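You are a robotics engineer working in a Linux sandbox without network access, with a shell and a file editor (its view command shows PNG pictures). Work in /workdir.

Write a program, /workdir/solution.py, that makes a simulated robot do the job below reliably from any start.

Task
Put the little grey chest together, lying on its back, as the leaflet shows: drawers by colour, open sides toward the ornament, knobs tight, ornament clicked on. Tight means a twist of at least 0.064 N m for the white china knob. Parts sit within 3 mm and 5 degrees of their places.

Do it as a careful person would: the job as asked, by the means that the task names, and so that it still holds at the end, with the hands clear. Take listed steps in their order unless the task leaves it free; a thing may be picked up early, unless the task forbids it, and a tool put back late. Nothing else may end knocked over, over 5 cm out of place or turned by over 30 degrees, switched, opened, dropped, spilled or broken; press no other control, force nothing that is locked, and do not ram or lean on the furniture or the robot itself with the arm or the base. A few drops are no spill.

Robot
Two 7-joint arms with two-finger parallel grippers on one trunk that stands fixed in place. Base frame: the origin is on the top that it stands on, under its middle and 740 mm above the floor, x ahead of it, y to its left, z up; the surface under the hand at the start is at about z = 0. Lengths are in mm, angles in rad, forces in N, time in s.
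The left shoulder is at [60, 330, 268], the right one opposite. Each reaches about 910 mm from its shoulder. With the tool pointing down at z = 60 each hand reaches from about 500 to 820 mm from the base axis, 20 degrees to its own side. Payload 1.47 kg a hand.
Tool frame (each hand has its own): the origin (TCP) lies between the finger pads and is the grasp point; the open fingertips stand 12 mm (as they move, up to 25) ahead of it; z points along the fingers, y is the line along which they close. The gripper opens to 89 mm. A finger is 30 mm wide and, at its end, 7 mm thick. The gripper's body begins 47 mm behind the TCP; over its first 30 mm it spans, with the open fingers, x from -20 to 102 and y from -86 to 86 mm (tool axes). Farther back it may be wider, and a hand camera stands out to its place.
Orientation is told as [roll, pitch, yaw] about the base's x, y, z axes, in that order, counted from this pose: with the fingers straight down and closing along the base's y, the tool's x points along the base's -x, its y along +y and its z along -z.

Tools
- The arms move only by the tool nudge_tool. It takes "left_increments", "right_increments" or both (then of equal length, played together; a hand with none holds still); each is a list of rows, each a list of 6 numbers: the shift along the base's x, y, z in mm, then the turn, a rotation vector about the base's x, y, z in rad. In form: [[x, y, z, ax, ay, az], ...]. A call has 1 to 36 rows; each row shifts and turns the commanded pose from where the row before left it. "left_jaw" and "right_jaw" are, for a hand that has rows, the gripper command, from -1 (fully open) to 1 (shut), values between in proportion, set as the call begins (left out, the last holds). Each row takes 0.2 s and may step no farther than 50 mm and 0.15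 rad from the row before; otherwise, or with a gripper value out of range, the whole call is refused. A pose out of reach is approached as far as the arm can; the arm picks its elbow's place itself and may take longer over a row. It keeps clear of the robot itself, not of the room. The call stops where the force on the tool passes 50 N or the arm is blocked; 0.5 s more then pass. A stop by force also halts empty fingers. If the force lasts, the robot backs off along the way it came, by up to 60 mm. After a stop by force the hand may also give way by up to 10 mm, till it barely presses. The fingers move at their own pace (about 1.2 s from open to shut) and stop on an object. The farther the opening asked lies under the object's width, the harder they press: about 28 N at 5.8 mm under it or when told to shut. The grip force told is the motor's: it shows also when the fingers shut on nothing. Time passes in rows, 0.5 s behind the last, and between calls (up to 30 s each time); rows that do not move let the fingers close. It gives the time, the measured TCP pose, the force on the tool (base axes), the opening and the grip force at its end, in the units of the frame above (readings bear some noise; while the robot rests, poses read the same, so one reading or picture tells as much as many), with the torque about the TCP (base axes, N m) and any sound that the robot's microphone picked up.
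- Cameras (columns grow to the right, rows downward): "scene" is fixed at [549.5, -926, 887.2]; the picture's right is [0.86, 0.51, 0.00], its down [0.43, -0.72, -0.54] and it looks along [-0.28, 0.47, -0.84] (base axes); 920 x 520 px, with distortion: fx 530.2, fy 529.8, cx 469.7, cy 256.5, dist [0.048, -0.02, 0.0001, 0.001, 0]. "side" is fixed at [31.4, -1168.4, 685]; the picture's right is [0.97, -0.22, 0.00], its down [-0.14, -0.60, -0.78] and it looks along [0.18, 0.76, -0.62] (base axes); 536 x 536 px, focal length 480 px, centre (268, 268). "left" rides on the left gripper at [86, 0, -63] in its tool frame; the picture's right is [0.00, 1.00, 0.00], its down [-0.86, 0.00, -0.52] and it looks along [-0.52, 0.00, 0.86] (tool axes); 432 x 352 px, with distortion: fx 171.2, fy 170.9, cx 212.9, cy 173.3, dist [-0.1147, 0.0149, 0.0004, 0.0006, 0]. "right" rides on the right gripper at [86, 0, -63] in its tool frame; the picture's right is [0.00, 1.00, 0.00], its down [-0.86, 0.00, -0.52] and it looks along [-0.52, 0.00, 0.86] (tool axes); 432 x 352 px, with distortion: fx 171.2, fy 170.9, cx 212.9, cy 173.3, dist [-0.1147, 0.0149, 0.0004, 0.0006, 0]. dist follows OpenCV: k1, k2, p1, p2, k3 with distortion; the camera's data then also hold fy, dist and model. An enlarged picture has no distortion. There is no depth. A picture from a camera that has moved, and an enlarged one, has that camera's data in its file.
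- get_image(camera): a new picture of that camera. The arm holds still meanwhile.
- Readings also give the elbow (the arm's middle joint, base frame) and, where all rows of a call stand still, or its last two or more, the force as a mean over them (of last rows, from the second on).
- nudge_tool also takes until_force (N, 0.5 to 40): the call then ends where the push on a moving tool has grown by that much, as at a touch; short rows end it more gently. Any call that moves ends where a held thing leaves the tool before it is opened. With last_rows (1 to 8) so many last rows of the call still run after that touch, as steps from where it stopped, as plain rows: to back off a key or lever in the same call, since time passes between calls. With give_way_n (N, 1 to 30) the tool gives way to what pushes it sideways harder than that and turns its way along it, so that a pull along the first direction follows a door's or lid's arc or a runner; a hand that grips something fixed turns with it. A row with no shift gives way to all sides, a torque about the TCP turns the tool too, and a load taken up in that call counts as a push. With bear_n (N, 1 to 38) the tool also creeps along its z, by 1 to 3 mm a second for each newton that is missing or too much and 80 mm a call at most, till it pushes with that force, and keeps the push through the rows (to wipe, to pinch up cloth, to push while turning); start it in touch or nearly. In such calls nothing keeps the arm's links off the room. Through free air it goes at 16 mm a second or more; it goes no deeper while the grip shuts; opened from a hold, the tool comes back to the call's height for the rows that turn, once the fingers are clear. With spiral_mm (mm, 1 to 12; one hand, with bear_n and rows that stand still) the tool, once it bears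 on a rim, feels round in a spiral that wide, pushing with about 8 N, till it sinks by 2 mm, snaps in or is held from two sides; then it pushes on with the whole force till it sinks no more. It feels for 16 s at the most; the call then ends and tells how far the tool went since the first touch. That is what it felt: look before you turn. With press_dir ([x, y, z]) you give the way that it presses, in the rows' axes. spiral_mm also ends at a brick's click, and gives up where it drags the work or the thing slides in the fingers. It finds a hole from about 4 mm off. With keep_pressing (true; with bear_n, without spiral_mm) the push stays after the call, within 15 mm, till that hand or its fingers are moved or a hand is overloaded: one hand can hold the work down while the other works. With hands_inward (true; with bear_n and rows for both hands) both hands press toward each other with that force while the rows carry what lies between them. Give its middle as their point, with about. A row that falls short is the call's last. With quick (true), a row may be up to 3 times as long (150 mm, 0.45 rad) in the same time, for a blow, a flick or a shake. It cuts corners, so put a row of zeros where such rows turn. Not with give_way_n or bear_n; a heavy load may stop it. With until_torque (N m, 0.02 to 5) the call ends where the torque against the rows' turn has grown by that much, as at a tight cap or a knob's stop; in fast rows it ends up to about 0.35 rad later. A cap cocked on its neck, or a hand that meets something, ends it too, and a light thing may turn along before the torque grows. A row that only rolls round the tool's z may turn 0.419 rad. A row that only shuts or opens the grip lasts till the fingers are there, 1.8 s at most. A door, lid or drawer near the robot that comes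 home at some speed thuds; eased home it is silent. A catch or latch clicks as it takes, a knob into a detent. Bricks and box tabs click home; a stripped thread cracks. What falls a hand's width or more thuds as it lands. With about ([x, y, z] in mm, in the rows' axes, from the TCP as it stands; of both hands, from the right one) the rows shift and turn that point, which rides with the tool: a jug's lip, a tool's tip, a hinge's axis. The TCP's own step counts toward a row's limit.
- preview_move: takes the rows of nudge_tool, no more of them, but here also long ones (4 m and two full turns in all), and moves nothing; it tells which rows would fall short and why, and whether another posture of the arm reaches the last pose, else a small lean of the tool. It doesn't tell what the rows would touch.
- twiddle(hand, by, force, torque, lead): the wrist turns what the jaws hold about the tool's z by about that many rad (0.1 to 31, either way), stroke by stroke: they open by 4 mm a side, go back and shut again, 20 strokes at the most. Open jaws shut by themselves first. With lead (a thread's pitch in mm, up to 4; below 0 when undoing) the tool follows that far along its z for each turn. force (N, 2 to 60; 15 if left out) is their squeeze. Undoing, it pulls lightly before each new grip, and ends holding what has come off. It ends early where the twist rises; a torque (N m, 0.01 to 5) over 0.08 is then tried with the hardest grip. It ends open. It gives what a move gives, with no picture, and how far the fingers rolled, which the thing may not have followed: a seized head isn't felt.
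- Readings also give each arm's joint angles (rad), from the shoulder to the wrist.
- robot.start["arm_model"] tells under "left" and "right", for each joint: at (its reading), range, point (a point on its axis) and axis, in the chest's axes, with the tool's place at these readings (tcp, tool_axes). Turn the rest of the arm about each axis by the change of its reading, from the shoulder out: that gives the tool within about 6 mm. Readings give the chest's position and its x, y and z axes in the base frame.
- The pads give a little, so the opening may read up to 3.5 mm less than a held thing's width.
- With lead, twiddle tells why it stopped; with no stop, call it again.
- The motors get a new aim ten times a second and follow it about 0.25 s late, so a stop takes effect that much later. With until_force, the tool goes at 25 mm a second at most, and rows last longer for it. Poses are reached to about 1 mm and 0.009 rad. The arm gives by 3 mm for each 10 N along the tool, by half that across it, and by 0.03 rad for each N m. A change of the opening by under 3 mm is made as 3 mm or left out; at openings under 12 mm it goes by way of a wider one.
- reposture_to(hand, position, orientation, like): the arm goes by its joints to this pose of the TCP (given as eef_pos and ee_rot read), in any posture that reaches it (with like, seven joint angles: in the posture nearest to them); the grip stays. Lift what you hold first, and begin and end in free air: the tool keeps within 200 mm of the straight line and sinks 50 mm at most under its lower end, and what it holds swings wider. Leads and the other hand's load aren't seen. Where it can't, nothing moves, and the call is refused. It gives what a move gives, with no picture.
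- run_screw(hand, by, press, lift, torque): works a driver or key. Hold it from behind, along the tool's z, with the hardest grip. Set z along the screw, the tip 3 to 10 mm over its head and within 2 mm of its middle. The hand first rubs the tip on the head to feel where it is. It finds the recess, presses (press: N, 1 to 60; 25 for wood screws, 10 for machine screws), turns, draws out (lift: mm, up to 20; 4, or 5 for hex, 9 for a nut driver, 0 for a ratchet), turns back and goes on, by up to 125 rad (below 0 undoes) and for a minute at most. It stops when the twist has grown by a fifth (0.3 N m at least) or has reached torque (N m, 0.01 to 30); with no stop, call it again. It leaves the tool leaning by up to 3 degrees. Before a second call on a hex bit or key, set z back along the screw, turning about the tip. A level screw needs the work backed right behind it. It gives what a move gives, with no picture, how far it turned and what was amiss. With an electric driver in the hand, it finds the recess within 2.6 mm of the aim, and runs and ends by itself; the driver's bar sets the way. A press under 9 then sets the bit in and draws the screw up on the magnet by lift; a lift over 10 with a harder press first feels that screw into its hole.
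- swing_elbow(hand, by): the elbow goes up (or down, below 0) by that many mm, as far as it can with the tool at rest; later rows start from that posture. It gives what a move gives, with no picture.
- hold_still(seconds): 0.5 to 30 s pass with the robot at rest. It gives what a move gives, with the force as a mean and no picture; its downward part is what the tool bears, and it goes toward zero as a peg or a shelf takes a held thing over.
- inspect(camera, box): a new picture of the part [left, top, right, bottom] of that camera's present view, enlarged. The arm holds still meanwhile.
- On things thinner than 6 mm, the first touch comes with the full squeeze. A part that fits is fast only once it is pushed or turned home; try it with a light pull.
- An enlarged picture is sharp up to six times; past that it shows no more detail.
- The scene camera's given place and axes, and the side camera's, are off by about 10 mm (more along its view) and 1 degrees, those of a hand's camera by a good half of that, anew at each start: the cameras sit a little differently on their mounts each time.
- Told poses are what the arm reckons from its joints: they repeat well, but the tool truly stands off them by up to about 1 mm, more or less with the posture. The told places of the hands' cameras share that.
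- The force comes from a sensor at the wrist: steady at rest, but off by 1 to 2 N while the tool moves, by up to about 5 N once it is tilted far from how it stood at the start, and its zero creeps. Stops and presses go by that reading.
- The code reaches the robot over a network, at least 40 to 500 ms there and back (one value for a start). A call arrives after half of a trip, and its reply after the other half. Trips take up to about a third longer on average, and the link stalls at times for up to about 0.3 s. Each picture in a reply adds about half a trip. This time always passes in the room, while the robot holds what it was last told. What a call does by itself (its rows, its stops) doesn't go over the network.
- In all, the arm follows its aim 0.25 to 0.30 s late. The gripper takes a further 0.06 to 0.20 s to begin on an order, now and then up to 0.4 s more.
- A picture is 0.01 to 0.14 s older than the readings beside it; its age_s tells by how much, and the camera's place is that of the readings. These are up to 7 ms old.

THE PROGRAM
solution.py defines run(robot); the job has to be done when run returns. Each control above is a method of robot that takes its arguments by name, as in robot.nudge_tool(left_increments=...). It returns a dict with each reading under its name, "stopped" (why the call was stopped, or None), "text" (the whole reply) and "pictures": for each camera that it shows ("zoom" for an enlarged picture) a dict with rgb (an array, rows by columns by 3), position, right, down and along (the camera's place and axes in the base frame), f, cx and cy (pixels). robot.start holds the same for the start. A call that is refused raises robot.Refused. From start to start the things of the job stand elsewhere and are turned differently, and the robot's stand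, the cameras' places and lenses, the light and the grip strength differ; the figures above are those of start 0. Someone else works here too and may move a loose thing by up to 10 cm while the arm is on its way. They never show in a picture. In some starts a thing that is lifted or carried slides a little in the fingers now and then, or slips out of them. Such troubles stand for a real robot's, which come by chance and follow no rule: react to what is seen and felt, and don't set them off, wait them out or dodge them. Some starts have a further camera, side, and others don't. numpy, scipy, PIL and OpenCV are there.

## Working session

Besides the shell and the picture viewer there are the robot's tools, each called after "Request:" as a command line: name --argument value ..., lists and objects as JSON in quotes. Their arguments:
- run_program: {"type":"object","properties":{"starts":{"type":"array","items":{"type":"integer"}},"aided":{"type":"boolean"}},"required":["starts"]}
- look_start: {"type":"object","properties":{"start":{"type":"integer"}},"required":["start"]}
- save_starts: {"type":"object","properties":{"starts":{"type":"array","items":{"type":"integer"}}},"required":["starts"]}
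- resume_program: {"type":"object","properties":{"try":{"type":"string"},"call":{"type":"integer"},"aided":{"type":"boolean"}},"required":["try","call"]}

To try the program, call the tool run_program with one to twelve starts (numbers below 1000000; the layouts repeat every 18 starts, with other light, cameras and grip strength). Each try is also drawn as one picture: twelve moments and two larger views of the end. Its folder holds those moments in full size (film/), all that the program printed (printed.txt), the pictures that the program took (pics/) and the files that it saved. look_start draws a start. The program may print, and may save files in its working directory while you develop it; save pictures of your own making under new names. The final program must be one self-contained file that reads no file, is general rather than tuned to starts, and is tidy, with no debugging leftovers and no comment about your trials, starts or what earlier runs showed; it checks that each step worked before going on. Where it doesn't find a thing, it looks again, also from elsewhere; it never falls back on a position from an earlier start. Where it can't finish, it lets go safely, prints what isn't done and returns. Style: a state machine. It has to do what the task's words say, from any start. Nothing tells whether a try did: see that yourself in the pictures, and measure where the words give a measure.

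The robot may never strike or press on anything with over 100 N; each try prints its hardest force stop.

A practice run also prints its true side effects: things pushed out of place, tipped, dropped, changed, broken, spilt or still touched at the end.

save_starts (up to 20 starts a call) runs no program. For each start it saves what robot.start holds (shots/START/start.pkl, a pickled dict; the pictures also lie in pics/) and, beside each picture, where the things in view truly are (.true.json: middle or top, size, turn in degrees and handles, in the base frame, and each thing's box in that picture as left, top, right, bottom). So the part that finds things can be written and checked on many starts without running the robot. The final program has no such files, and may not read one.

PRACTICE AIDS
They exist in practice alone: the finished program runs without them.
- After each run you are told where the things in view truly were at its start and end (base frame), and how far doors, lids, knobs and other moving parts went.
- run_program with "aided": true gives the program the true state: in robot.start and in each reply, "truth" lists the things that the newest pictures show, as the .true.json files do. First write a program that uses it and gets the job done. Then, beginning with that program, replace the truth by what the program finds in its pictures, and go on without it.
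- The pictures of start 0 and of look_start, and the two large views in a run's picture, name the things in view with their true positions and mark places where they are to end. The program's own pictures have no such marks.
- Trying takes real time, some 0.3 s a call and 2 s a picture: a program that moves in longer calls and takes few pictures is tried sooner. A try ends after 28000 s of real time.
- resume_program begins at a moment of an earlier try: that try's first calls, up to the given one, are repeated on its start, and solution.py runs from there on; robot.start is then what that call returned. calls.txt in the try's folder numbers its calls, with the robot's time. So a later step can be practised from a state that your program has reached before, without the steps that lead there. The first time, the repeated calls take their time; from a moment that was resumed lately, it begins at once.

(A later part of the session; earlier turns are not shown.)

```bash
cd /workdir; cat src/40_bench.py src/50_plan.py
```

```text
# ---------------------------------------------------------------- what is known of the bench

NEARLY = STANDING * [1, 1, 0.3, 0.5, 0.5, 0.4]          # for a thing that has been seen before
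PUSHED = STANDING * [1.5, 1.5, 0.3, 1, 1, 1]            # for a thing that may have been pushed a little
FIRM = STANDING * [0.15, 0.15, 0.5, 0.4, 0.4, 0.06]     # for a thing whose pose is all but known
IN_CELL = np.array([0.8, 0.8, 0.2, 0.001, 0.001, 0.015])    # for a drawer in the chest


def region_round(pose, reach):
    return np.clip(pose[:2, 3] + [[-reach], [reach]], *TABLE)


def nearest_views(views, shape, pose, count=3):
    middle = put(pose, [shape.middle])
    showing = [view for view in views if view.sees(middle, 12)[0]]
    return sorted(showing, key=lambda view: norm(view.pose[:3, 3] - middle[0]))[:count]


class Bench:
    """Where the chest and its parts were last seen."""

    def __init__(self, bases):
        self.bases = bases
        self.chest = None
        self.parts = leaflet()
        self.rack = None
        self.floor_plan = self.bare = None

    def assembly(self, without=None):
        return joined([(CHEST, np.eye(4))] + [(part.kind.shape, part.seat) for part in self.parts
                                              if part.seated and part is not without])

    def loose(self, without=None):
        return [(RACK, self.rack)] * (self.rack is not None) + [
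            (part.kind.shape, part.pose) for part in self.parts
            if not part.seated and part.pose is not None and part is not without]

    def things(self, without=None):
        return ([] if self.chest is None else [(self.assembly(without), self.chest)]) + self.loose(without)

    def find_chest(self, views, region=TABLE):
        """Looks for the chest in these views and tells whether it is there."""
        shape = self.assembly()
        found = Plan(views, RIM, region, 4).match(CHEST, np.eye(4), "grey", np.arange(0, math.tau, 0.08), 3)
        fits = [fit(nearest_views(views, shape, pose, 1), shape, pose, STANDING * [1.5, 1.5, 3, 1, 1, 0.5])
                for score, pose in found if score > 0.75 * found[0][0]]
        best = max(fits, key=lambda one: one.support, default=None)
        note("   chest", np.array([s for s, _ in found]), np.array([f.support for f in fits]))  #DEV
        if best and best.support > 0.5:
            self.chest = slid(np.eye(4), best.pose)
        return bool(best and best.support > 0.5)

    def taken(self, place, part):
        """Whether a place lies within the outline of the chest, of another part or of an arm's base."""
        for shape, pose in self.things(part):
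            local = put(inverse(pose), place)[:2]
            if shape is not RACK and (abs(local - shape.middle[:2]) < shape.half[:2] + 8).all():
                return True
        return any(norm((place - base)[:2]) < 80 for base in self.bases)

    def best_fit(self, part, views, guess, slack=STANDING, sure=False):
        """Fits a part near a guess; unless `sure`, it tries each way round that looks alike from above."""
        upright, middle = guess[2, 2] > 0.99, frame(put(guess, part.kind.shape.middle))
        count = 1 if sure else (4 if part.kind is DRAWERS else 1) if upright else 2
        guesses = [middle @ flat(0, 0, 0, k * math.tau / count) @ inverse(middle) @ guess for k in range(count)]
        slack = slack if upright else np.maximum(slack, [0, 0, 1.5, 0.04, 0.04, 0])
        fits = [(fit(views, part.kind.shape, pose, slack, self.things(part)), pose) for pose in guesses]
        best, pose = max(fits, key=lambda one: one[0].evidence)
        best.pose = slid(pose, best.pose)
        return best

    def candidates(self, part, views, region, rests, plans, if_taken):
        """The places where these views may show a loose part in one of these rests, as (score, fit), the best first.

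        `plans` keeps the views' last plan by its height. Where another thing lies, a score is multiplied by `if_taken`.
        """
        kind, shape, found = part.kind, part.kind.shape, []
        for rest in rests:
            top = round(put(rest, np.vstack(shape.pieces()[kind is DRAWERS:]))[:, 2].max() - 3 * (kind is KNOBS))
            if top not in plans:
                plans.clear()
                plans[top] = Plan(views, top, region)
            yaws = [0] if kind is KNOBS and abs(rest[2, 2]) > 0.99 else np.arange(0, math.pi, 4 / shape.high[0])
            for score, pose in plans[top].match(shape, rest, part.colour, yaws, 14):
                place = put(pose, shape.middle)
                score *= ramp(-norm(place - self.chest[:3, 3]), -1500, -450)
                score *= 0 if self.within_twin(part, pose) else if_taken if self.taken(place, part) else 1
                found += [(score, pose, place)] if score > 0.4 else []
        found.sort(key=lambda one: -one[0])
        while found:
            alike = [one for one in found if norm((one[2] - found[0][2])[:2]) < 28]
            found = [one for one in found if not any(one is other for other in alike)]
            fits = [self.best_fit(part, nearest_views(views, shape, pose), pose) for _, pose, _ in alike]
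            note("   find", part.name, [(round(a[0], 2), round(f.support, 2), f.count, f.pose[2, :3].round(1).tolist()) for a, f in zip(alike, fits)])  #DEV
            yield alike[0][0], max(fits, key=lambda one: one.evidence + 0.06 * one.count * (one.pose[2, 2] > 0.99))

    def find(self, part, views, region, rests, plans):
        """Looks in these views for a loose part that lies in one of these rests, and tells whether it is there."""
        for score, best in self.candidates(part, views, region, rests, plans, 0):
            if best.support > max(0.3, 1.05 - score) and not self.taken(put(best.pose, part.kind.shape.middle), part):
                part.pose = best.pose
                return True
        return False

    def within_twin(self, part, pose):
        """Whether a part in this pose would be where another of its shape is known to be."""
        shape = part.kind.shape
        return inside(put(pose, shape.middle), [thing for thing in self.loose(part) if thing[0] is shape], -2)

    def make_out(self, part, wide, close, guess):
        """Finds just how a part lies near a guess, from wide and enlarged views, and tells whether it is there."""
        kind, shape, others = part.kind, part.kind.shape, self.things(part)
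        if kind is KNOBS:
            pose = self.fit_knob(part, wide + close, guess)
            found = np.mean([fit([view], shape, pose, FIRM, others).support for view in close or wide]) > 0.6
        else:
            best = fit_anyhow(wide, close, shape, part.colour, guess, others)
            place, rest = put(best.pose, shape.middle), shape.lying(kind.nearest_rest(best.pose)[0])
            resting = slid(flat(*place[:2], 0, yaw_of(best.pose @ inverse(rest))) @ rest, best.pose)
            pose, found = resting if apart(resting, best.pose, 60) < 3 else best.pose, best.support > 0.52
        if not found or self.within_twin(part, pose):
            return False
        part.pose = pose
        return True

    def fit_knob(self, part, views, pose):
        """Tries a knob in each way that it may lie, round a place that follows the best fit."""
        for _ in range(4):
            place = put(pose, KNOB.middle)
            guesses = [flat(*place[:2], 0, yaw) @ rest for rest in KNOBS.all_rests()
                       for yaw in ALL_ROUND[:1 if abs(rest[2, 2]) > 0.99 else 6]]
            fits = [self.best_fit(part, views, guess, STANDING * [0.6, 0.6, 1, 1, 1, 1.5]) for guess in guesses]
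            note("   knob", [(round(one.support, 2), round(one.evidence), one.pose[2, :3].round(1).tolist()) for one in sorted(fits, key=lambda one: -one.evidence)[:4]])  #DEV
            pose = max(fits, key=lambda one: one.evidence).pose
            if norm(put(pose, KNOB.middle) - place) < 2:
                break
        return pose

    def fit_rack(self, views, guesses):
        """Fits the rack near the best of these guesses, if the views bear that out."""
        others = [thing for thing in self.things() if thing[0] is not RACK]
        fits = [fit(nearest_views(views, RACK, pose, 4), RACK, pose, PUSHED, others) for pose in guesses]
        best = max(fits, key=lambda one: one.evidence)
        note("   rack", np.array([one.support for one in fits]), difference(best.pose, guesses[0]).round(2))  #DEV
        if best.support > 0.6:
            self.rack = slid(np.eye(4), best.pose)

    def follow_neighbours(self, part, views):
        """Fits anew what lies near a part, which may have pushed it as it fell."""
        if self.rack is not None and apart(self.rack, part.pose, 0) < 200:
            self.fit_rack(views, [self.rack])
        for other in self.parts:
            loose = other is not part and not other.seated and other.pose is not None
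            if loose and apart(other.pose, part.pose, 0) < 160:
                seen = self.best_fit(other, views, other.pose, PUSHED, sure=True)
                note("   neighbour", other.name, round(seen.support, 2), difference(seen.pose, other.pose).round(2))  #DEV
                other.pose = seen.pose if seen.support > 0.6 else other.pose

    def find_all(self, views):
        """Finds the parts as they are supplied, the rack under the dividers, and where the bench is bare."""
        plans = {}
        for part in self.parts:
            self.find(part, views, TABLE, part.kind.all_rests()[:1], plans)
        racked = [part.pose for part in self.parts if part.kind.stands and part.pose is not None]
        if racked:
            self.rack = flat(*np.mean(racked, axis=0)[:2, 3], 0, yaw_of(racked[0]))
            self.fit_rack(views, [self.rack @ frame(20 * k * Y) for k in range(len(racked) - 3, 4 - len(racked))])
        self.floor_plan = Plan(views, 0, TABLE, 5)
        bare = self.floor_plan.mean(lambda tones: likeness(tones, "table")) > 0.45
        self.bare = 5 * (ndimage.distance_transform_edt(bare) - ndimage.distance_transform_edt(~bare))
        self.floor_plan.layers = None  #DEV

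    def openness(self, points):
        """How far round each point the bench was bare at first; below zero where something lay."""
        cells = (points[:, :2] - self.floor_plan.origin) / self.floor_plan.cell
        return ndimage.map_coordinates(self.bare, cells.T[::-1], order=1, mode="nearest")

    def bare_under(self, balls):
        """Whether the bench was bare under those of these balls that hang low."""
        low = balls[balls[:, 2] - balls[:, 3] < 65]
        return (self.openness(low) > 0.4 * low[:, 3]).all()

    def free_spots(self):
        """The places that were bare for a good way round, those in easy reach first."""
        spots = self.floor_plan.places[::6, ::6][self.bare[::6, ::6] > 35]
        spots = spots[(abs(spots[:, 0] - 290) < 190) & (abs(spots[:, 1]) < 700)]
        return sorted(spots, key=lambda spot: norm(spot - [300, 0, 0]))


# ---------------------------------------------------------------- choosing an arm and a grip

LEANS = (0, 0.3, -0.3, 0.55, -0.55, 0.8, -0.8, -1.05)
STEEPEST = 1.15     # the tool's greatest lean from straight down at the bench
MEETINGS = [((x, 0, 330), pitch) for x in (300, 380, 220) for pitch in (0, 0.6, -0.6)]    # for passing a part on
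DRAG = 40.0         # how far a part is drawn over the bench at a time


def grips(pose, holds, leans=(0,)):
    """The ways to take a part that lies in this pose, as (hold, the tool's pose in the part's frame)."""
    for hold, side, lean in itertools.product(holds, (1, -1), leans):
        across = side * pose[:3, :3] @ hold.across
        if abs(across[2]) < 0.8:
            along = unit(across[2] * across - Z)
            pinch = frame(put(pose, hold.centre), np.c_[np.cross(across, along), across, along] @ turn(Y * -lean))
            yield hold, inverse(pose) @ pinch @ frame(Z * (6 - fingertips_ahead(hold.width)))


def short_of_bench(pose, hold):
    """By how much the tool has to stay above a pose for its shut fingers to be 1 mm clear of the bench."""
    return max(0.0, 1 - lowest(carried(pose, hand_balls(hold.width))))


def at_entry(part, seat, twin=0.0):
    """A part's pose as it first meets a seat."""
    return seat @ flat(0, 0, part.kind.entry - part.seat[2, 3], twin)


@dataclass
class Errand:
    """How a part is to be taken, and where it then goes: into its seat, aside on the bench or to the other hand."""
    hold: Hold
    grip: np.ndarray
    pick: Reach
    rest: np.ndarray            # how the part can be laid on the bench in this grip
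    place: Reach = None
    twin: float = 0.0           # its turn in the seat
    aside: np.ndarray = None    # its pose on the bench
    onward: "Errand" = None     # what the other hand does with it

    @property
    def merit(self):
        """Room at both ends counts for it; turning the joints, above all rolling the forearm over, against."""
        return self.pick.merit + self.place.merit - abs(self.pick.joints - self.place.joints) @ [1, 1, 1, 1, 8, 1, 1]


class Planner:
    """Finds errands that the arms have room for."""

    def __init__(self, arms, bench):
        self.arms, self.bench = arms, bench
        self.parked = {arm: arm.solve(pointing_down(arm.base + 500 * heading(2.3 * arm.side) + 330 * Z,
                                                    2.3 * arm.side), 0.0) for arm in arms}
        self.failed = []    # reaches that the arm could not follow
        self.dragged = []   # the poses from which parts have been dragged, each with the shift

    def other(self, arm):
        return self.arms[arm is self.arms[0]]

    def room(self, arm, things):
        return Room(arm, self.other(arm), self.parked[self.other(arm)], things, self.bench.chest)

    def reach(self, room, goal, opening, beyond=(), like=0.0, rolls=Arm.ROLLS):
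        """Like Room.reach, but with the forearm's roll near `like`, and not in a way that has failed before."""
        nearby = [old for old in self.failed if old.arm is room.arm and apart(old.goal, goal, 0) < 25
                  and norm(old.goal[:3, 2] - goal[:3, 2]) < 0.2]
        rolls = [roll for roll in rolls[:5 if goal[2, 2] < -0.99 else None]
                 if sum(1 + (apart(old.goal, goal, 100) < 40) for old in nearby if abs(old.joints[4] - roll) < 1) < 2]
        reach = room.reach(goal, opening, beyond, sorted(rolls, key=lambda roll: abs(roll - like) > 2))
        if reach:
            reach.merit -= 15 * len(nearby)
        return reach

    def to_seat(self, part, errand, known=None):
        """The errand with the best way on into the part's seat, or None; `known` stores the ways by their turn."""
        room, like = self.room(errand.pick.arm, self.bench.loose(part)), errand.pick.joints[4]
        errands, known = [], {} if known is None else known
        rolls = Arm.ROLLS[:3 if part.kind is KNOBS else None]       # rolled over, the wrist has no room to screw
        for twin in part.kind.twins:
            goal = at_entry(part, self.bench.chest @ part.seat, twin) @ errand.grip
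            key = round(math.degrees(yaw_of(goal))) % 360, round(like)
            if key not in known:
                beyond = [shifted(goal, Z * max(part.seat[2, 3] - part.kind.entry, -55))]
                beyond += [beyond[0] @ flat(0, 0, 0, roll) for roll in (0.6, 1.2, 1.8, 2.5) if part.kind is KNOBS]
                known[key] = self.reach(room, goal, errand.hold.opening, beyond, like, rolls)
            errands += [replace(errand, place=known[key], twin=twin, aside=None)] if known[key] else []
        return max(errands, default=None, key=lambda one: one.merit)

    def straight(self, part, pose):
        """The best errand that takes a part from this pose right into its seat, or None."""
        errands = []
        for arm in self.arms:
            room, known = self.room(arm, self.bench.things(part)), {}
            for hold, grip in grips(np.eye(4), part.kind.holds):
                pick = lean_of(pose @ grip) < STEEPEST and self.reach(room, pose @ grip, hold.opening)
                errands.append(pick and self.to_seat(part, Errand(hold, grip, pick, np.eye(4)), known))
        return max(filter(None, errands), default=None, key=lambda one: one.merit)

    def takes(self, part, pose, left):
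        """Ways to take a part from a pose and lay it in a rest with so many turns left, the best first."""
        kind, found = part.kind, []
        rests = [kind.shape.lying(up) for up, turns in kind.rests if turns == left]
        for arm in self.arms:
            room, itself = self.room(arm, self.bench.things(part)), self.room(arm, [(kind.shape, pose)])
            for (hold, deepest), rest in itertools.product(grips(pose, kind.holds + kind.spare_holds, LEANS), rests):
                leans = np.array([lean_of(pose @ deepest), lean_of(rest @ deepest)])
                if abs(rest[2, :3] @ hold.across) > 0.15 or leans.max() > STEEPEST:
                    continue
                for back in (0, 2, 3.5, 5.5):
                    grip = deepest @ frame(-Z * back)
                    hand, fall = carried(pose @ grip, hand_balls(hold.opening)), short_of_bench(rest @ grip, hold)
                    pick = (short_of_bench(pose @ grip, hold) < 1 and fall < 6 and itself.gap(hand) > 1
                            and self.reach(room, pose @ grip, hold.opening))
                    if pick:
                        clutter = np.mean(np.clip(hand[:, 3] - self.bench.openness(hand), 0, 40) * (hand[:, 2] < 120))
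                        cost = 8 * leans @ leans + back + 2 * fall + 8 * (hold in kind.spare_holds) + clutter
                        found.append((cost - pick.merit, Errand(hold, grip, pick, rest)))
                        break
        return [errand for _, errand in sorted(found, key=lambda one: one[0])]

    def to_bench(self, part, errand):
        """The errand with a way on to a free spot, from which the part can be taken further, or None."""
        bench, room = self.bench, self.room(errand.pick.arm, self.bench.things(part))
        spots = [spot for spot in bench.free_spots() if min(norm(spot - base) for base in room.bases) > 230
                 and room.gap(np.array([[*spot[:2], 30, 0]])) > 55
                 and all(norm((old.goal[:3, 3] - spot)[:2]) > 80 for old in self.failed)]
        for spot in spots[:6] + spots[6:60:5]:
            errands = []
            for pose in (flat(*spot, yaw) @ errand.rest for yaw in np.arange(8) * math.tau / 8):
                balls = carried(pose, part.kind.shape.balls())
                if room.gap(balls) > 17 and bench.openness(balls).min() > 5:
                    goal = shifted(pose @ errand.grip, Z * short_of_bench(pose @ errand.grip, errand.hold))
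                    place = self.reach(room, goal, errand.hold.opening, like=errand.pick.joints[4])
                    if place and bench.bare_under(place.swept):
                        errands.append(replace(errand, place=place, aside=pose, onward=None))
            for best in sorted(errands, key=lambda one: -one.merit)[:3]:
                if self.leads_on(part, best.aside):
                    return best
        return None

    def leads_on(self, part, pose):
        """Whether a part that lies in this pose can be brought nearer to its seat."""
        turns = part.kind.nearest_rest(pose)[1]
        if not turns:
            return bool(self.straight(part, pose))
        return (any(errand.pick.merit > 5 for errand in self.takes(part, pose, turns - 1))
                or bool(self.detour(part, pose, turns, self.to_other_hand)))

    def to_other_hand(self, part, errand):
        """The errand with a way on to where the other hand can take the part over the right way round, or None."""
        giver, things, errands = errand.pick.arm, self.bench.things(part), []
        giving = carried(errand.grip, hand_balls(errand.hold.opening))
        for hold, grip in grips(np.eye(4), part.kind.holds):
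            if ball_gap(giving, carried(grip, hand_balls(hold.opening))) < 12:
                continue
            across = unit((errand.grip - grip)[:3, 2])
            down = unit((errand.grip + grip)[:3, 2] + 0.01 * grip[:3, 0])
            level = Rotation.align_vectors([-giver.side * Y, -Z], [across, down])[0].as_matrix()
            for spot, pitch in MEETINGS:
                pose = frame(spot, turn(Y * pitch) @ level) @ frame(-part.kind.shape.middle)
                place = self.reach(self.room(giver, things), pose @ errand.grip, errand.hold.opening,
                                   like=errand.pick.joints[4])
                waiting = place and giver.solve(place.goal, place.joints[4], place.joints)
                if waiting is not None:
                    pick = self.reach(Room(self.other(giver), giver, waiting, things, self.bench.chest),
                                      pose @ grip, hold.opening)
                    if pick:
                        errands.append(replace(errand, place=place, onward=Errand(hold, grip, pick, np.eye(4))))
        for best in sorted(errands, key=lambda one: -one.merit - one.onward.pick.merit)[:2]:
            onward = self.to_seat(part, best.onward) or self.to_bench(part, best.onward)
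            if onward:
                return replace(best, onward=onward)
        return None

    def detour(self, part, pose, left, way):
        """The best errand that takes a part from a pose and on by this way, with so many turns left, or None."""
        return next(filter(None, (way(part, errand) for errand in self.takes(part, pose, left)[:8])), None)

    def errand(self, part):
        """How to take a part to its seat or, failing that, as near to upright in the open as it can be brought."""
        errand, turns = self.straight(part, part.pose), max(part.kind.nearest_rest(part.pose)[1], 1)
        ways = [(0, self.to_bench), (turns, self.to_other_hand), (1, self.to_bench), (2, self.to_bench)]
        for left, way in ways[:None if not errand else 1 if errand.pick.merit < 5 else 0]:
            detour = self.detour(part, part.pose, left, way)
            if detour and (not errand or detour.pick.merit > errand.pick.merit + 15):
                return detour
        if not errand:
            self.failed.clear()
            raise Cramped(f"no hand has room to take the {part.name}")
        return errand

    def drag(self, part):
        """The best untried way to draw a part clear of its neighbours: the reach to just over it, and the shift."""
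        shape, pose, ways = part.kind.shape, part.pose, []
        axis = np.argmax(abs(pose[2, :3]) / shape.half)
        normal = pose[:3, axis] * np.sign(pose[2, axis])
        spot, balls = put(pose, shape.middle) + normal * shape.half[axis], carried(pose, shape.balls())
        level = bearing(np.cross(normal, Z) if normal[2] < 0.97 else pose[:3, axis - 1])
        rooms = [self.room(arm, self.bench.things(part)) for arm in self.arms]
        for room in rooms:
            room.trespass -= min(room.leaflet_gap(balls), 0)
        for shift in (DRAG * heading(level + k * math.tau / 8) for k in range(8)):
            corners, moved = put(pose, shape.corners) + shift, balls + np.r_[shift, 0]
            gaps = [room.gap(np.r_[corner, 0][None]) for corner in corners]
            merit = (np.minimum(gaps, 40).mean() + np.clip(self.bench.openness(corners), -40, 40).mean() / 2
                     + 2 * min(room.gap((balls + moved) / 2), 0) + min(room.leaflet_gap(moved), 30) / 2
                     - 2 * abs(normal @ shift)
                     - 100 * sum(apart(old, pose, 0) < 15 and norm(by - shift) < 20 for old, by in self.dragged))
            ways.append((merit, shift))
        goals = [pointing_down(spot + 16 * Z, level + side, lean) @ frame(-Z * fingertips_ahead(0))
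                 for side, lean in itertools.product(np.arange(4) * math.tau / 4, (0, 0.5, -0.5))]
        for _, shift in sorted(ways, key=lambda way: -way[0]):
            reaches = (self.reach(room, goal, 0, [shifted(goal, shift - 16 * Z)]) for goal in goals for room in rooms)
            best = max(filter(None, reaches), default=None, key=lambda reach: reach.merit - 20 * lean_of(reach.goal))
            if best:
                self.dragged.append((pose, shift))
                return best, shift
        raise Lost(f"no hand gets at the {part.name}")
```

```bash
cd /workdir; cat src/55_crew.py; sed -n 1,250p src/60_job.py
```

```text
# ---------------------------------------------------------------- looking and crossing

# From where a hand looks over its half of the bench: x, distance from the middle, side of its camera.
STATIONS = [(240, 580, math.pi), (380, 700, 0), (380, 380, 0), (380, 90, 0), (250, 130, math.pi)]


class Crew:
    """Both arms, with what they know of the bench: they take pictures and get about above it."""

    def __init__(self, robot):
        self.robot = robot
        self.arms = [Arm(robot, name) for name in ("left", "right")]
        self.bench = Bench([arm.base for arm in self.arms])
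        self.planner = Planner(self.arms, self.bench)

    def robot_balls(self):
        return np.vstack([MAST] + [arm.body() for arm in self.arms])

    def look(self, arm, masked=()):
        """A picture of a hand's camera, in which the robot and these further balls are left out."""
        picture = self.robot.get_image(camera=arm.name)["pictures"][arm.name]
        arm.view = View(picture, arm.mount, np.vstack([self.robot_balls(), *masked]))
        return arm.view

    def look_closely(self, arm, points):
        """Enlarged pictures of the part of the last one that shows these points; two if it is tall."""
        size, views = arm.view.size, []
        pixels = np.clip(arm.view.pixels(points), 0, size)
        low, high = pixels.min(axis=0), pixels.max(axis=0)
        width, height = (high - low) / size
        count = 2 if height > max(0.5, 1.5 * width) else 1
        half = size / 2 * np.clip(max(width, height / count), 0.18, 0.8)
        for k in range(count):
            middle = np.clip(low + (high - low) * [0.5, (k + 0.5) / count], half, size - half)
            box = np.rint(np.r_[middle - half, middle + half]).astype(int).tolist()
            picture = self.robot.inspect(camera=arm.name, box=box)["pictures"]["zoom"]
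            views.append(View(picture, arm.mount, self.robot_balls()))
        return views

    def look_from(self, arm, pose):
        """A picture with the tool in this pose, or None if the arm has no room for that."""
        joints = next((joints for joints in (arm.solve(pose, roll) for roll in Arm.ROLLS[:3])
                       if joints is not None), None)
        room = self.planner.room(arm, self.bench.things(arm.load))
        if joints is None or (room.gaps(joints, hand_balls(89)) < 15).any():
            return None
        self.park(self.planner.other(arm))
        try:
            self.cross(arm, joints, pose)
        except Blocked:
            return None
        return self.look(arm, carried(arm.pose, arm.load_balls()))

    def look_round(self, arm, place, sides):
        """Pictures of a place from close above, with the camera on these sides of it as seen from the arm's base."""
        toward = bearing(place - arm.base)
        easier = heading(toward) * np.sign(330 - norm((place - arm.base)[:2]))
        for side in toward + np.array(sides):
            poses = (shifted(pointing_down(place, side, lean) @ frame(-Z * 135),
                             25 * heading(side) + back * easier + 20 * Z * (back > 0))
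                     for lean, back in itertools.product((0, 0.3), (0, 70, 140, 210)))
            clear = (pose for pose in poses if ball_gap(between(put(pose, CAMERA), place, 15, 5), MAST) > 0)
            yield from itertools.islice(filter(None, (self.look_from(arm, pose) for pose in clear)), 1)

    def stations(self, arm):
        return [pointing_down((x, y * arm.side, 330), side) for x, y, side in STATIONS]

    def sweep(self, last):
        """Ever more pictures of the bench, beginning near a pose, each time with the region that they cover."""
        stations = sorted(((arm, pose) for arm in self.arms for pose in self.stations(arm)),
                          key=lambda station: norm(station[1][:3, 3] - last[:3, 3]))
        views = []
        for some, region in ((stations[:2], region_round(last, 260)), (stations[2:4], region_round(last, 400)),
                             (sorted(stations[4:], key=lambda station: station[1][1, 3]), TABLE)):
            views += filter(None, [self.look_from(*station) for station in some])
            yield views, region

    def rise(self, arm):
        """Takes a hand back up from the bench."""
        reach = arm.way_in
        if reach:
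            sunk = reach.way_out @ (reach.near - arm.pose)[:3, 3]
            if sunk > 5:
                arm.move(shifted(arm.aim, sunk * reach.way_out), 14)
            if norm(reach.high[:3, 3] - arm.pose[:3, 3]) > 20:
                arm.move(frame(reach.high[:3, 3], arm.aim[:3, :3]))
        arm.way_in = None

    def cross(self, arm, joints, goal=None):
        """Brings an arm to a posture high above the bench."""
        self.rise(arm)
        other = self.planner.other(arm)
        room = Room(arm, other, other.joints, self.bench.things(arm.load), self.bench.chest)
        balls = np.vstack([hand_balls(arm.width), arm.load_balls()])
        for passed in range(4):
            for way in itertools.islice(room.ways(joints, balls), passed, passed + 1):
                with suppress(self.robot.Refused, Astray):
                    for posture in way:
                        arm.reposture(posture, goal if posture is joints else None)
                    return
        raise Blocked(f"the {arm.name} arm finds no way across")

    def park(self, arm):
        if abs(arm.joints - self.planner.parked[arm]).max() > 0.3:
            self.cross(arm, self.planner.parked[arm])

    @contextmanager
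    def following(self, reach):
        """Notes a reach as failed if the arm is blocked meanwhile."""
        try:
            yield
        except Blocked:
            self.planner.failed.append(reach)
            raise

    def come_near(self, reach):
        """Brings a hand down to where it stands off from a pose."""
        arm, other = reach.arm, self.planner.other(reach.arm)
        if not other.load:
            self.park(other)
        with self.following(reach):
            self.cross(arm, reach.joints, reach.high)
            rows = [difference(b, a).tolist() for a, b in ((arm.aim, reach.near), (reach.near, reach.goal))]
            if self.robot.preview_move(**{f"{arm.name}_increments": rows}).get(f"{arm.name} hand would fall short"):
                raise Blocked(f"the {arm.name} arm cannot go down from this posture")
            arm.way_in = reach
            left = reach.high[:3, 3] - reach.near[:3, 3]
            if norm(left) > 70:
                arm.go(shifted(reach.near, 40 * unit(left)))
            if norm(left) > 15:
                arm.go(reach.near, 10, until_force=15)


# ---------------------------------------------------------------- the job

# By how much the aim is shifted, in the seat's axes, at each try to enter it.
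TRIES = [(0, 0), (0, 0), (0, 0.8), (0, -0.8), (0.9, 0), (-0.9, 0), (0.7, 0.7), (-0.7, -0.7), (0.7, -0.7), (-0.7, 0.7)]
# How a part may have shifted in the fingers: the slack, its swing about the pads, and by what support that has to win.
SHIFTS = [((2.1, 2.1, 0.3, 0.001, 0.002, 0.004), 0, 0), ((2.1, 2.1, 6, 0.001, 0.004, 0.004), 0, 0.05),
          *(((6, 0.5, 6, 0.001, 0.04, 0.004), swing, 0.15 + abs(swing)) for swing in (0, -0.1, 0.1))]
TIGHT = 0.12        # N m, well over the 0.064 that is asked
THREAD = 1.0        # the pitch of the knobs' studs
SAG = 0.3           # mm by which an arm gives for each newton along the tool
PATIENCE = 20       # setbacks or detours with one part before the job is given up


class State(Enum):
    SURVEY = auto()
    NEXT = auto()
    PICK = auto()
    CARRY = auto()
    AIM = auto()
    INSERT = auto()
    BACK_OFF = auto()
    TIGHTEN = auto()
    CLICK = auto()
    CHECK = auto()
    SET_ASIDE = auto()
    HAND_OVER = auto()
    RECOVER = auto()
    FIND_PART = auto()
    DRAG = auto()
    FIND_CHEST = auto()
    REROUTE = auto()
    REVISIT = auto()
    PULL_OUT = auto()
    FINISH = auto()
    STOP = auto()


class Job(Crew):
    """The state machine: each state is the method of its name and returns the next state."""

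    def __init__(self, robot):
        super().__init__(robot)
        self.part = self.errand = self.arm = None
        self.seat = None        # the part's seat as last sighted from the working hand
        self.tries = 0          # to enter that seat
        self.snapped = False    # whether the part has been heard to snap in
        self.setbacks = []      # with this part, each with the state in which it came
        self.examined = None    # the part's pose as it was last made out from all round
        self.asides = 0         # how often it has been set aside
        self.misses = 0         # how often a hand has failed to take it as it now lies

    def run(self, state=State.SURVEY):
        while state is not State.STOP:
            snapshot(self, state)  #DEV
            try:
                state = getattr(self, state.name.lower())()
            except (Setback, self.robot.Refused) as trouble:
                print(f"{state.name}: {trouble}")
                note(f"!!! {state.name}: {trouble}")  #DEV
                self.setbacks.append((state, type(trouble)))
                state = State.RECOVER
        missing = [part.name for part in self.bench.parts if not part.done]
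        print("Not done: " + ", ".join(missing) if missing else "The chest is put together.")

    # ---- getting to know the bench

    def survey(self):
        """Looks over the bench, fits the cameras to the chest and finds the parts."""
        for arm in self.arms:
            x, y, _ = arm.pose[:3, 3]
            arm.move(frame((min(x, 400), y, 340), arm.pose[:3, :3]), 40)
        for arm in sorted(self.arms, key=lambda arm: arm.side * arm.pose[1, 3]):
            self.park(arm)
        views = {arm: list(filter(None, [self.look_from(arm, pose) for pose in self.stations(arm)]))
                 for arm in self.arms}
        everything = sum(views.values(), [])
        if not self.bench.find_chest(everything):
            raise Setback("the chest is not in sight")
        nearer, farther = sorted(self.arms, key=lambda arm: norm(arm.base - self.bench.chest[:3, 3]))
        self.calibrate(nearer, views[nearer], STANDING * [1, 1, 0.3, 0.3, 0.3, 1])
        self.calibrate(farther, views[farther], np.array([0.6, 0.6, 0.5, 0.002, 0.002, 0.003]))
        self.bench.find_all(everything)
        return State.NEXT

    def calibrate(self, arm, survey_views, slack):
        """Finds how a camera truly sits on its hand, from pictures of the chest taken all round it."""
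        views = list(self.look_round(arm, put(self.bench.chest, Z * RIM), (0, 1.5, 3.0, -1.5)))
        views += [view for view in survey_views if view.sees(put(self.bench.chest, CHEST.corners)).sum() >= 6]
        result = fit(views, CHEST, self.bench.chest, slack, calibrate=True)
        note("   mount", arm.name, len(views), round(result.support, 2), result.mount[:3, 3].round(2), (1e3 * turn_of(result.mount[:3, :3])).round(1), result.pose[:3, 3].round(2))  #DEV
        if result.support < 0.6:
            raise Setback(f"the {arm.name} camera's pictures of the chest do not agree")
        arm.mount = result.mount
        self.bench.chest = slid(self.bench.chest, result.pose)
        for view in survey_views:
            view.mount = arm.mount

    def next(self):
        """Turns to the leaflet's next part."""
        self.part = next((part for part in self.bench.parts if not part.done), None)
        self.tries = self.asides = self.misses = 0
        self.snapped, self.setbacks = False, []
        return State.PICK if self.part else State.FINISH

    # ---- taking a part

    def pick(self):
        """Looks at the part from close by, closes the fingers on it and lifts it."""
        part = self.part
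        if part.pose is None:
            return State.FIND_PART
        if self.misses > 1 and part.pose is self.examined and part.pose[2, 2] < 0.99:
            return State.DRAG
        errand = self.errand = self.planner.errand(part)
        arm = self.arm = errand.pick.arm
        note("   errand", arm.name, errand.pick.joints.round(2), round(errand.pick.merit), round(errand.place.merit), errand.aside is not None, part.pose[:3, 3].round())  #DEV
        self.rise(arm)
        arm.set_opening(errand.hold.opening)
        self.come_near(errand.pick)
        planned = part.pose
        self.sight_part()
        if apart(part.pose, planned, 60) > 18:
            raise Setback(f"the {part.name} lies otherwise than it did")
        with self.following(errand.pick):
            arm.go(part.pose @ errand.grip @ frame(-Z * 32), 12, until_force=15)
            self.grasp(errand, part.pose @ errand.grip)
        self.rise(arm)
        return self.delivery()

    def delivery(self):
        """The state that follows once the part is in the fingers."""
        if self.errand.onward:
            return State.HAND_OVER
        return State.CARRY if self.errand.aside is None else State.SET_ASIDE

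    def sight_part(self):
        """Measures how the part lies, from where the hand stands off from it."""
        arm, part, shape, last = self.arm, self.part, self.part.kind.shape, self.part.pose
        views, examined = [self.look(arm)], last is self.examined
        sure = examined or last[2, 2] < 0.99
        seen = self.bench.best_fit(part, views, last, STANDING * [1, 1, 0.3, 1, 1, 1], sure)
        note("   seen", round(seen.support, 2), seen.count, difference(seen.pose, last).round(3))  #DEV
        if seen.support > 0.7:
            part.pose = seen.pose
        elif not examined and not self.bench.find(part, views, region_round(last, 190),
                                                  [shifted(last, put(last, shape.middle) * [-1, -1, 0])], {}):
            raise Lost(f"the {part.name} is not where it was")
        views += self.look_closely(arm, put(part.pose, shape.surround(14)))
        seen = Fit(part.pose)
        for slack in (NEARLY, NEARLY, FIRM):
            seen = fit(views, shape, seen.pose, slack, self.bench.things(part))
        note("   close", round(seen.support, 2), seen.count, difference(seen.pose, part.pose).round(3))  #DEV
        if seen.support < (0.5 if examined else 0.7):
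            raise Lost(f"what lies there does not look like the {part.name}")
        part.pose = part.kind.nearest_twin(slid(part.pose, seen.pose), last)
        self.examined = part.pose if examined else None

    def grasp(self, errand, goal):
        """Goes the last bit to a pose and closes the fingers on the part."""
        arm, part, hold = errand.pick.arm, self.part, errand.hold
        arm.go(goal, 4, until_force=6)
        arm.set_opening(0)
        note("   grip", arm.width, (inverse(goal) @ arm.pose)[:3, 3].round(2), arm.reading("force"))  #DEV
        if abs(arm.width - hold.width) > 3:
            width = arm.width
            arm.set_opening(hold.opening if width > 2 else 0)
            raise Missed(f"the fingers closed to {width:.0f} mm, not on the {part.name}")
        held = inverse(errand.grip)
        held = shifted(held, (put(inverse(arm.pose) @ part.pose, hold.centre) - put(held, hold.centre)) * [1, 0, 1])
        arm.load, arm.gripped, arm.taken, arm.held, self.misses = part, arm.width, held, held, 0

    def set_aside(self):
        """Puts the part down on a free spot, to be taken again."""
        arm, errand = self.arm, self.errand
        self.come_near(errand.place)
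        goal = errand.aside @ inverse(arm.held)
        with self.following(errand.place):
            if arm.move(shifted(goal, 10 * Z), 6, until_force=6):
                arm.move(shifted(goal, -5 * Z), 0.7, until_force=3)
            if apart(goal, arm.pose, 0) > 16:
                raise Blocked(f"the {self.part.name} meets something before it is down")
        note("   aside", (inverse(goal) @ arm.pose)[:3, 3].round(2), arm.reading("force"), errand.aside[:3, 3].round())  #DEV
        self.part.pose, arm.load = errand.aside, None
        arm.set_opening(errand.hold.opening)
        self.asides += 1
        return State.PICK if self.asides < PATIENCE else State.FINISH

    def hand_over(self):
        """Holds the part out between the arms, where the other hand takes it the right way round."""
        giver, part, errand = self.arm, self.part, self.errand
        taker, onward = errand.onward.pick.arm, errand.onward
        self.come_near(errand.place)
        with self.following(errand.place):
            giver.go(errand.place.goal)
            part.pose = giver.pose @ giver.held
            taker.set_opening(onward.hold.opening)
            self.come_near(onward.pick)
            giver.set_opening(0)
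            taker.go(part.pose @ onward.grip @ frame(-Z * 32), 12, until_force=10)
            self.grasp(onward, part.pose @ onward.grip)
        giver.load, self.arm, self.errand = None, taker, onward
        giver.set_opening(errand.hold.opening)
        self.rise(giver)
        return self.delivery()

    # ---- putting it in

    def carry(self):
        """Brings the part over the chest and makes sure that the chest is still there."""
        self.come_near(self.errand.place)
        self.sight_chest([self.look(self.arm)], NEARLY)
        self.seat = self.bench.chest @ self.part.seat
        return State.AIM

    def sight_chest(self, views, slack):
        """Fits the chest with what is in it to these views, and returns its pose as they show it."""
        arm, bench = self.arm, self.bench
        held = [(self.part.kind.shape, arm.pose @ arm.held)] if arm.load else []
        chest = fit(views, bench.assembly(), bench.chest, slack, held + bench.loose(self.part))
        note("   chest", round(chest.support, 2), chest.count, difference(chest.pose, bench.chest).round(3))  #DEV
        doubted_before = any(trouble is ChestLost for _, trouble in self.setbacks)
        if chest.support < (0.45 if doubted_before else 0.62):
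            raise ChestLost("the chest is not where it was")
        bench.chest = slid(bench.chest, chest.pose)
        return chest.pose

    def entry_pose(self):
        """The tool's pose at which the held part meets its seat."""
        return at_entry(self.part, self.seat, self.errand.twin) @ inverse(self.arm.held)

    def aim(self):
        """Holds the part over its seat and measures both in the same pictures."""
        arm, kind = self.arm, self.part.kind
        for _ in range(3):
            known = self.measure_grip([self.look(arm)])
            if lean_of(self.entry_pose()) > 0.3:
                raise Setback(f"the {self.part.name} has swung round in the fingers")
            arm.go(shifted(self.entry_pose(), Z * (kind.hover + 6 * (not known))), 12, until_force=10)
            views = [self.look(arm)]
            mouth = put(self.seat, kind.shape.corners) * [1, 1, 0] + Z * kind.entry
            views += self.look_closely(arm, np.vstack([put(arm.pose @ arm.held, kind.shape.surround(14)), mouth]))
            known = self.measure_grip(views)
            self.measure_seat(views)
            if known and apart(shifted(self.entry_pose(), Z * kind.hover), arm.pose, 70) < 4:
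                return State.INSERT
        raise Setback(f"the {self.part.name} cannot be made out in the fingers")

    def measure_grip(self, views):
```

```bash
cd /workdir; sed -n 251,560p src/60_job.py
```

```text
        """Finds how the part sits in the fingers, and tells whether it could be made out there."""
        arm, shape, fits = self.arm, self.part.kind.shape, []
        pads = arm.pose @ frame(Z * (fingertips_ahead(arm.width) - 6))
        for slack, swing, lead in SHIFTS[:None if len(shape.lines) else 2]:
            guess = pads @ frame(rotation=turn(Y * swing)) @ inverse(pads) @ arm.pose
            found = fit(views, shape, guess @ (arm.taken if lead < 0.1 else arm.held), np.array(slack), hinge=pads)
            slight = fits and apart(found.pose, fits[0][1].pose, 60) < 3
            fits.append((found.support - lead * (0.2 if self.tries % 3 == 2 else 2 if slight else 1), found))
        best = max(fits, key=lambda one: one[0])[1]
        note("   held", [f[1] is best for f in fits].index(True), np.array([f[1].support for f in fits]).round(2), best.count, difference(inverse(arm.pose) @ fits[0][1].pose, arm.taken).round(3), difference(inverse(arm.pose) @ (fits[1][1] if best is fits[0][1] else best).pose, arm.taken).round(3))  #DEV
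        if best.support > 0.35:
            arm.held = inverse(arm.pose) @ best.pose
        return best.support > 0.35

    def measure_seat(self, views):
        """Finds the part's seat: for a knob, the stud of its drawer."""
        seat = self.sight_chest(views, FIRM) @ self.part.seat
        if self.part.kind is KNOBS:
            drawer = self.fit_drawer(views, seat, IN_CELL)
            note("   drawer", round(drawer.support, 2), drawer.count, difference(drawer.pose @ frame(Z * 70), seat).round(3))  #DEV
            seat[:3, 3] = put(drawer.pose, Z * (FRONT - FLOOR))
        self.seat = flat(*seat[:3, 3], yaw_of(seat))

    def fit_drawer(self, views, front, slack):
        """Fits the drawer under the held knob, with its front near a pose."""
        others = [(KNOB, self.arm.pose @ self.arm.held), (self.bench.assembly(), self.bench.chest)]
        return fit(views, DRAWER, front @ frame(Z * (FLOOR - FRONT)), slack, others)

    def insert(self):
        """Lowers the part into its seat, as far as it goes without force."""
        arm, part, kind = self.arm, self.part, self.part.kind
        entry = shifted(self.entry_pose(), self.seat[:3, :2] @ TRIES[self.tries % len(TRIES)])
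        top, free_torque = entry[2, 3], arm.reading("ft_torque")
        tips = put(entry, [(x, 0, fingertips_ahead(arm.width)) for x in (-15, 15)])[:, 2].min()
        way = min(tips - (self.seat[2, 3] - part.seat[2, 3]) - kind.floor, kind.entry - part.seat[2, 3] + 2)
        arm.settle(shifted(entry, 2.5 * Z), put(arm.held, kind.shape.corners[::2]), 0.5)
        note("   aimed", self.foot_error(), arm.reading("force"), arm.reading("ft_torque"))  #DEV
        arm.sink_to(top - min(way, 4), 0.6, until_force=3)
        caught = abs((arm.reading("ft_torque") - free_torque) @ entry[:3, 1]) > 0.18 or top - arm.pose[2, 3] < 2.2
        note("   first", not caught, self.foot_error(), arm.reading("force"), arm.reading("ft_torque") - free_torque, bool(arm.reply["stopped"]))  #DEV
        if not caught or kind in (KNOBS, ORNAMENTS):
            arm.sink_to(top - way, 2 if kind.home > 4 else 1, until_force=6)
            note("   down", self.foot_error(), arm.reading("force"), arm.reading("ft_torque") - free_torque, bool(arm.reply["stopped"]))  #DEV
        if top - arm.pose[2, 3] < kind.home:
            return State.BACK_OFF
        if arm.pose[2, 3] < top - way - 0.7:
            arm.sink_to(top - way, 2)
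        return self.leave_in_seat()

    def back_off(self):
        """Lifts a part that has not gone in, to aim anew; a knob that brings its drawer along has caught after all."""
        arm, part, low = self.arm, self.part, self.arm.pose[2, 3]
        arm.sink_to(self.entry_pose()[2, 3] + part.kind.hover, 5)
        if part.kind is KNOBS:
            views = [self.look(arm)]
            views += self.look_closely(arm, put(self.seat, KNOB.surround(20)))
            stayed, rose = (self.fit_drawer(views, shifted(self.seat, lift * Z), FIRM)
                            for lift in (0, arm.pose[2, 3] - low))
            note("   hangs", round(stayed.support, 2), round(rose.support, 2))  #DEV
            if rose.support > stayed.support:
                arm.sink_to(low, 1, until_force=6)
                return self.leave_in_seat()
        self.tries += 1
        if self.tries % 7 == 0:
            raise Setback(f"the {part.name} does not go in")
        return State.AIM

    def leave_in_seat(self):
        """Counts the part as seated; only a knob stays between the fingers."""
        arm, part = self.arm, self.part
        part.seated, part.pose, arm.load = True, arm.pose @ arm.held, None
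        if part.kind is not KNOBS:
            self.let_go()
        return self.fastening()

    def let_go(self):
        self.arm.load = None
        self.arm.set_opening(self.errand.hold.width + 10)

    def foot_error(self):  #DEV
        e = inverse(at_entry(self.part, self.seat, self.errand.twin)) @ self.arm.pose @ self.arm.held  #DEV
        return np.r_[e[:3, 3], 1e3 * turn_of(e[:3, :3])].round(1)  #DEV
  #DEV
    def fastening(self):
        """The state that follows once the part has been let go in its seat."""
        return {KNOBS: State.TIGHTEN, ORNAMENTS: State.CLICK}.get(self.part.kind, State.CHECK)

    def tighten(self):
        """Screws the knob down till the wrist feels it tight."""
        arm, slide = self.arm, self.arm.held[2, 3] - inverse(self.errand.grip)[2, 3]
        for angle in (2, 12, 12, 12, 12, 12):
            reply = arm.call("twiddle", hand=arm.name, by=angle, lead=THREAD, torque=TIGHT)
            note("   twiddle", self.foot_error(), reply.get("fingers rolled"), reply.get("strokes"), reply["stopped"])  #DEV
            if "rose to the torque" in (reply["stopped"] or ""):
                return State.CHECK
            if reply["stopped"]:
                raise Blocked(f"the screwing stopped: {reply['stopped']}")
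            height = max(arm.aim[2, 3] - slide, KNOBS.floor + fingertips_ahead(0))
            arm.go(pointing_down([*self.seat[:2, 3], height], yaw_of(self.errand.place.goal)), 4, until_force=15)
            arm.held, slide = inverse(self.errand.grip), 0
        raise Setback(f"the {self.part.name} does not come tight")

    def press(self, force=None):
        """Feels how far the part's top stands above its place, then pushes on it with this force, if any."""
        arm, part = self.arm, self.part
        x, opening = part.kind.press
        level = part.seat[2, 3] + part.kind.shape.high[2] + fingertips_ahead(opening)
        clear = max(put(part.pose, part.kind.shape.corners)[:, 2].max() + fingertips_ahead(0), level) + 6
        arm.sink_to(max(clear, arm.aim[2, 3]), 10)
        arm.go(pointing_down(put(self.seat, x * X) * [1, 1, 0] + clear * Z, yaw_of(arm.aim)), 10, until_force=15)
        arm.set_opening(opening)
        arm.sink_to(level - 6, 1.5, until_force=4)
        proud = arm.pose[2, 3] - level
        part.pose = self.seat @ flat(0, 0, max(proud, 0), self.errand.twin)
        note("   press", force, round(proud, 2), arm.reading("force"))  #DEV
        if force:
            self.snapped |= "snap" in arm.rows([np.zeros(6)] * 10, bear_n=force)["text"]
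            note("   pressed", round(arm.pose[2, 3] - level, 2), arm.reading("force"), self.snapped)  #DEV
            arm.sink_to(arm.aim[2, 3] + 4 + SAG * force, 5)
        return proud

    def click(self):
        """Presses the ornament onto its pegs till it snaps."""
        for force in (33, 38):
            if not self.snapped:
                self.press(force)
        if not self.snapped:
            raise Setback("the ornament did not click")
        return State.CHECK

    def check(self):
        """Feels whether the part's top is where it belongs, and pushes it home if it stands proud."""
        part, proud = self.part, self.press()
        if proud > 2 and part.kind is not KNOBS:
            self.press(15)
            proud = self.press()
        if proud > 2:
            raise Setback(f"the {part.name} stands {proud:.0f} mm too high")
        if proud < -4:
            part.seated = False
            raise Lost(f"the {part.name} is not in its seat")
        part.done = True
        return State.NEXT

    # ---- when something goes wrong

    def recover(self):
        """Chooses what to do about the last setback."""
        part, (state, trouble) = self.part, self.setbacks[-1]
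        if state is State.FINISH:
            return State.STOP
        if len(self.setbacks) > (PATIENCE if part else 3):
            return State.FINISH
        if part is None:
            return State.SURVEY
        if issubclass(trouble, ChestLost):
            return State.FIND_CHEST
        if self.arm and self.arm.load:
            return State.REROUTE
        if part.seated:
            if trouble is not Setback:
                self.planner.failed.append(self.errand.place)
            stuck = trouble is Setback and state is not State.PULL_OUT and not self.snapped
            return State.PULL_OUT if stuck else State.REVISIT
        if issubclass(trouble, Lost) and state in (State.AIM, State.INSERT, State.BACK_OFF) and part.kind is not KNOBS:
            part.seated = True      # it may have dropped into its seat
            return self.fastening()
        if trouble is Cramped:
            return State.DRAG if part.pose is self.examined else State.FIND_PART
        self.misses += state is State.PICK and issubclass(trouble, Blocked)
        return State.FIND_PART if issubclass(trouble, Lost) or state is State.DRAG else State.PICK

    def find_part(self):
        """Looks for the part round where it was last seen, then farther afield, and examines likely places."""
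        part, bench, passed = self.part, self.bench, []
        last, part.pose = bench.chest if part.pose is None else part.pose, None
        for views, region in self.sweep(last):
            for _, guess in itertools.islice(bench.candidates(part, views, region, part.kind.all_rests(), {}, 0.65), 4):
                place = put(guess.pose, part.kind.shape.middle)
                if all(norm(place - other) > 25 for other in passed):
                    passed.append(place)
                    if self.examine(guess.pose, [view for view in views if view.sees(place[None])[0]]):
                        return State.PICK
        part.pose = last
        raise Lost(f"the {part.name} is not in sight")

    def examine(self, guess, wide):
        """Adds pictures from all round a guessed pose to these, and tells whether they show the part."""
        part, close = self.part, []
        place = put(guess, part.kind.shape.middle)
        for arm in sorted(self.arms, key=lambda arm: abs(norm(arm.base - place) - 350)):
            if len(close) < 2:
                self.rise(arm)
                arm.set_opening(89)
                for view in self.look_round(arm, place, (0, 1.5, 3.0, -1.5)):
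                    if view.sees(place[None])[0]:
                        wide.append(view)
                        close += self.look_closely(arm, put(guess, part.kind.shape.surround(25)))
        found = bool(wide) and self.bench.make_out(part, wide, close, guess)
        note("   examined", found, len(wide), len(close), place.round(), found and put(part.pose, part.kind.shape.middle).round(1), found and part.pose[2, :3].round(2))  #DEV
        self.examined = part.pose
        if found:
            self.bench.follow_neighbours(part, wide + close)
        return found

    def drag(self):
        """Puts the shut fingers on a part that no hand has room to take, and draws it clear of its neighbours."""
        self.misses = 0
        reach, shift = self.planner.drag(self.part)
        note("   drag", reach.arm.name, reach.goal[:3, 3].round(), shift.round())  #DEV
        arm = self.arm = reach.arm
        self.rise(arm)
        arm.set_opening(0)
        self.come_near(reach)
        with self.following(reach):
            arm.go(reach.goal, 8, until_force=6)
        arm.sink_to(max(reach.goal[2, 3] - 45, fingertips_ahead(0) + 1), 1.5, until_force=3)
        arm.rows([np.zeros(6)] * 3 + [np.r_[shift / 16, 0, 0, 0]] * 16, bear_n=3, press_dir=[0, 0, -1])
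        arm.sink_to(reach.near[2, 3], 10)
        self.part.pose = shifted(self.part.pose, shift)
        return State.FIND_PART

    def find_chest(self):
        """Looks for the chest round where it was last seen, then farther afield."""
        self.rise(self.arm)
        if not any(self.bench.find_chest(*sight) for sight in self.sweep(self.bench.chest)):
            raise ChestLost("the chest is not in sight")
        return State.REROUTE

    def reroute(self):
        """Finds another way for the held part: on to where it was bound, or to the bench to be taken anew."""
        part, errand, planner, (state, _) = self.part, self.errand, self.planner, self.setbacks[-1]
        if not self.arm.load:
            return State.REVISIT if part.seated else State.PICK
        ways = [planner.to_other_hand if errand.onward else planner.to_seat] if errand.aside is None else []
        ways.insert(0 if state is State.BACK_OFF or len(self.setbacks) % 3 == 0 else 1, planner.to_bench)
        self.errand = next(filter(None, (way(part, errand) for way in ways)), errand)
        return self.delivery()

    def straddle(self):
        """Feels for the part in its seat, and returns the pose in which the open fingers would have it between them."""
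        arm, part = self.arm, self.part
        if self.press() < -4:
            part.seated = False
            raise Lost(f"the {part.name} is not in its seat")
        goal, arm.held = part.pose @ self.errand.grip, inverse(self.errand.grip)
        arm.sink_to(arm.pose[2, 3] + 8, 4)
        self.let_go()
        arm.go(shifted(goal, Z * (arm.aim[2, 3] - goal[2, 3])), 6, until_force=15)
        goal[2, 3] = max(goal[2, 3], part.kind.floor + fingertips_ahead(self.errand.hold.width))
        return goal

    def revisit(self):
        """Comes back, in another posture if need be, to a part that has been let go in its seat."""
        self.let_go()
        self.errand = self.planner.to_seat(self.part, self.errand) or self.errand
        self.carry()
        if self.part.kind is KNOBS:
            self.arm.go(self.straddle(), 4, until_force=6)
        return self.fastening()

    def pull_out(self):
        """Takes a part that has not gone home out of its seat again."""
        arm, part, kind, goal = self.arm, self.part, self.part.kind, self.straddle()
        if kind is KNOBS:
            arm.go(goal, 4, until_force=6)
            for _ in range(2):
                if arm.call("twiddle", hand=arm.name, by=-22, lead=-THREAD)["stopped"]:
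                    break
            goal, part.pose = arm.aim, arm.aim @ inverse(self.errand.grip)
        self.grasp(self.errand, goal)
        if not arm.sink_to(self.entry_pose()[2, 3] + kind.hover, 3, until_force=12):
            self.let_go()
            raise Setback(f"the {part.name} holds fast")
        part.seated = False
        self.tries += 1
        return State.AIM

    def finish(self):
        """Puts down whatever is still held and takes the hands away."""
        arm, part = self.arm, self.part
        if arm and arm.load:
            with suppress(Setback, self.robot.Refused):
                self.errand = self.planner.to_bench(part, self.errand) or self.errand
                if self.errand.aside is not None:
                    self.set_aside()
        if arm and arm.load:
            arm.load = None
            arm.sink_to(0, 4, until_force=4)
        if arm and part:
            self.let_go()
            arm.sink_to(max(arm.aim[2, 3], TRAVEL), 20)
            arm.way_in = None
        for arm in self.arms:
            self.park(arm)
        return State.STOP


def run(robot):
    Job(robot).run()
```

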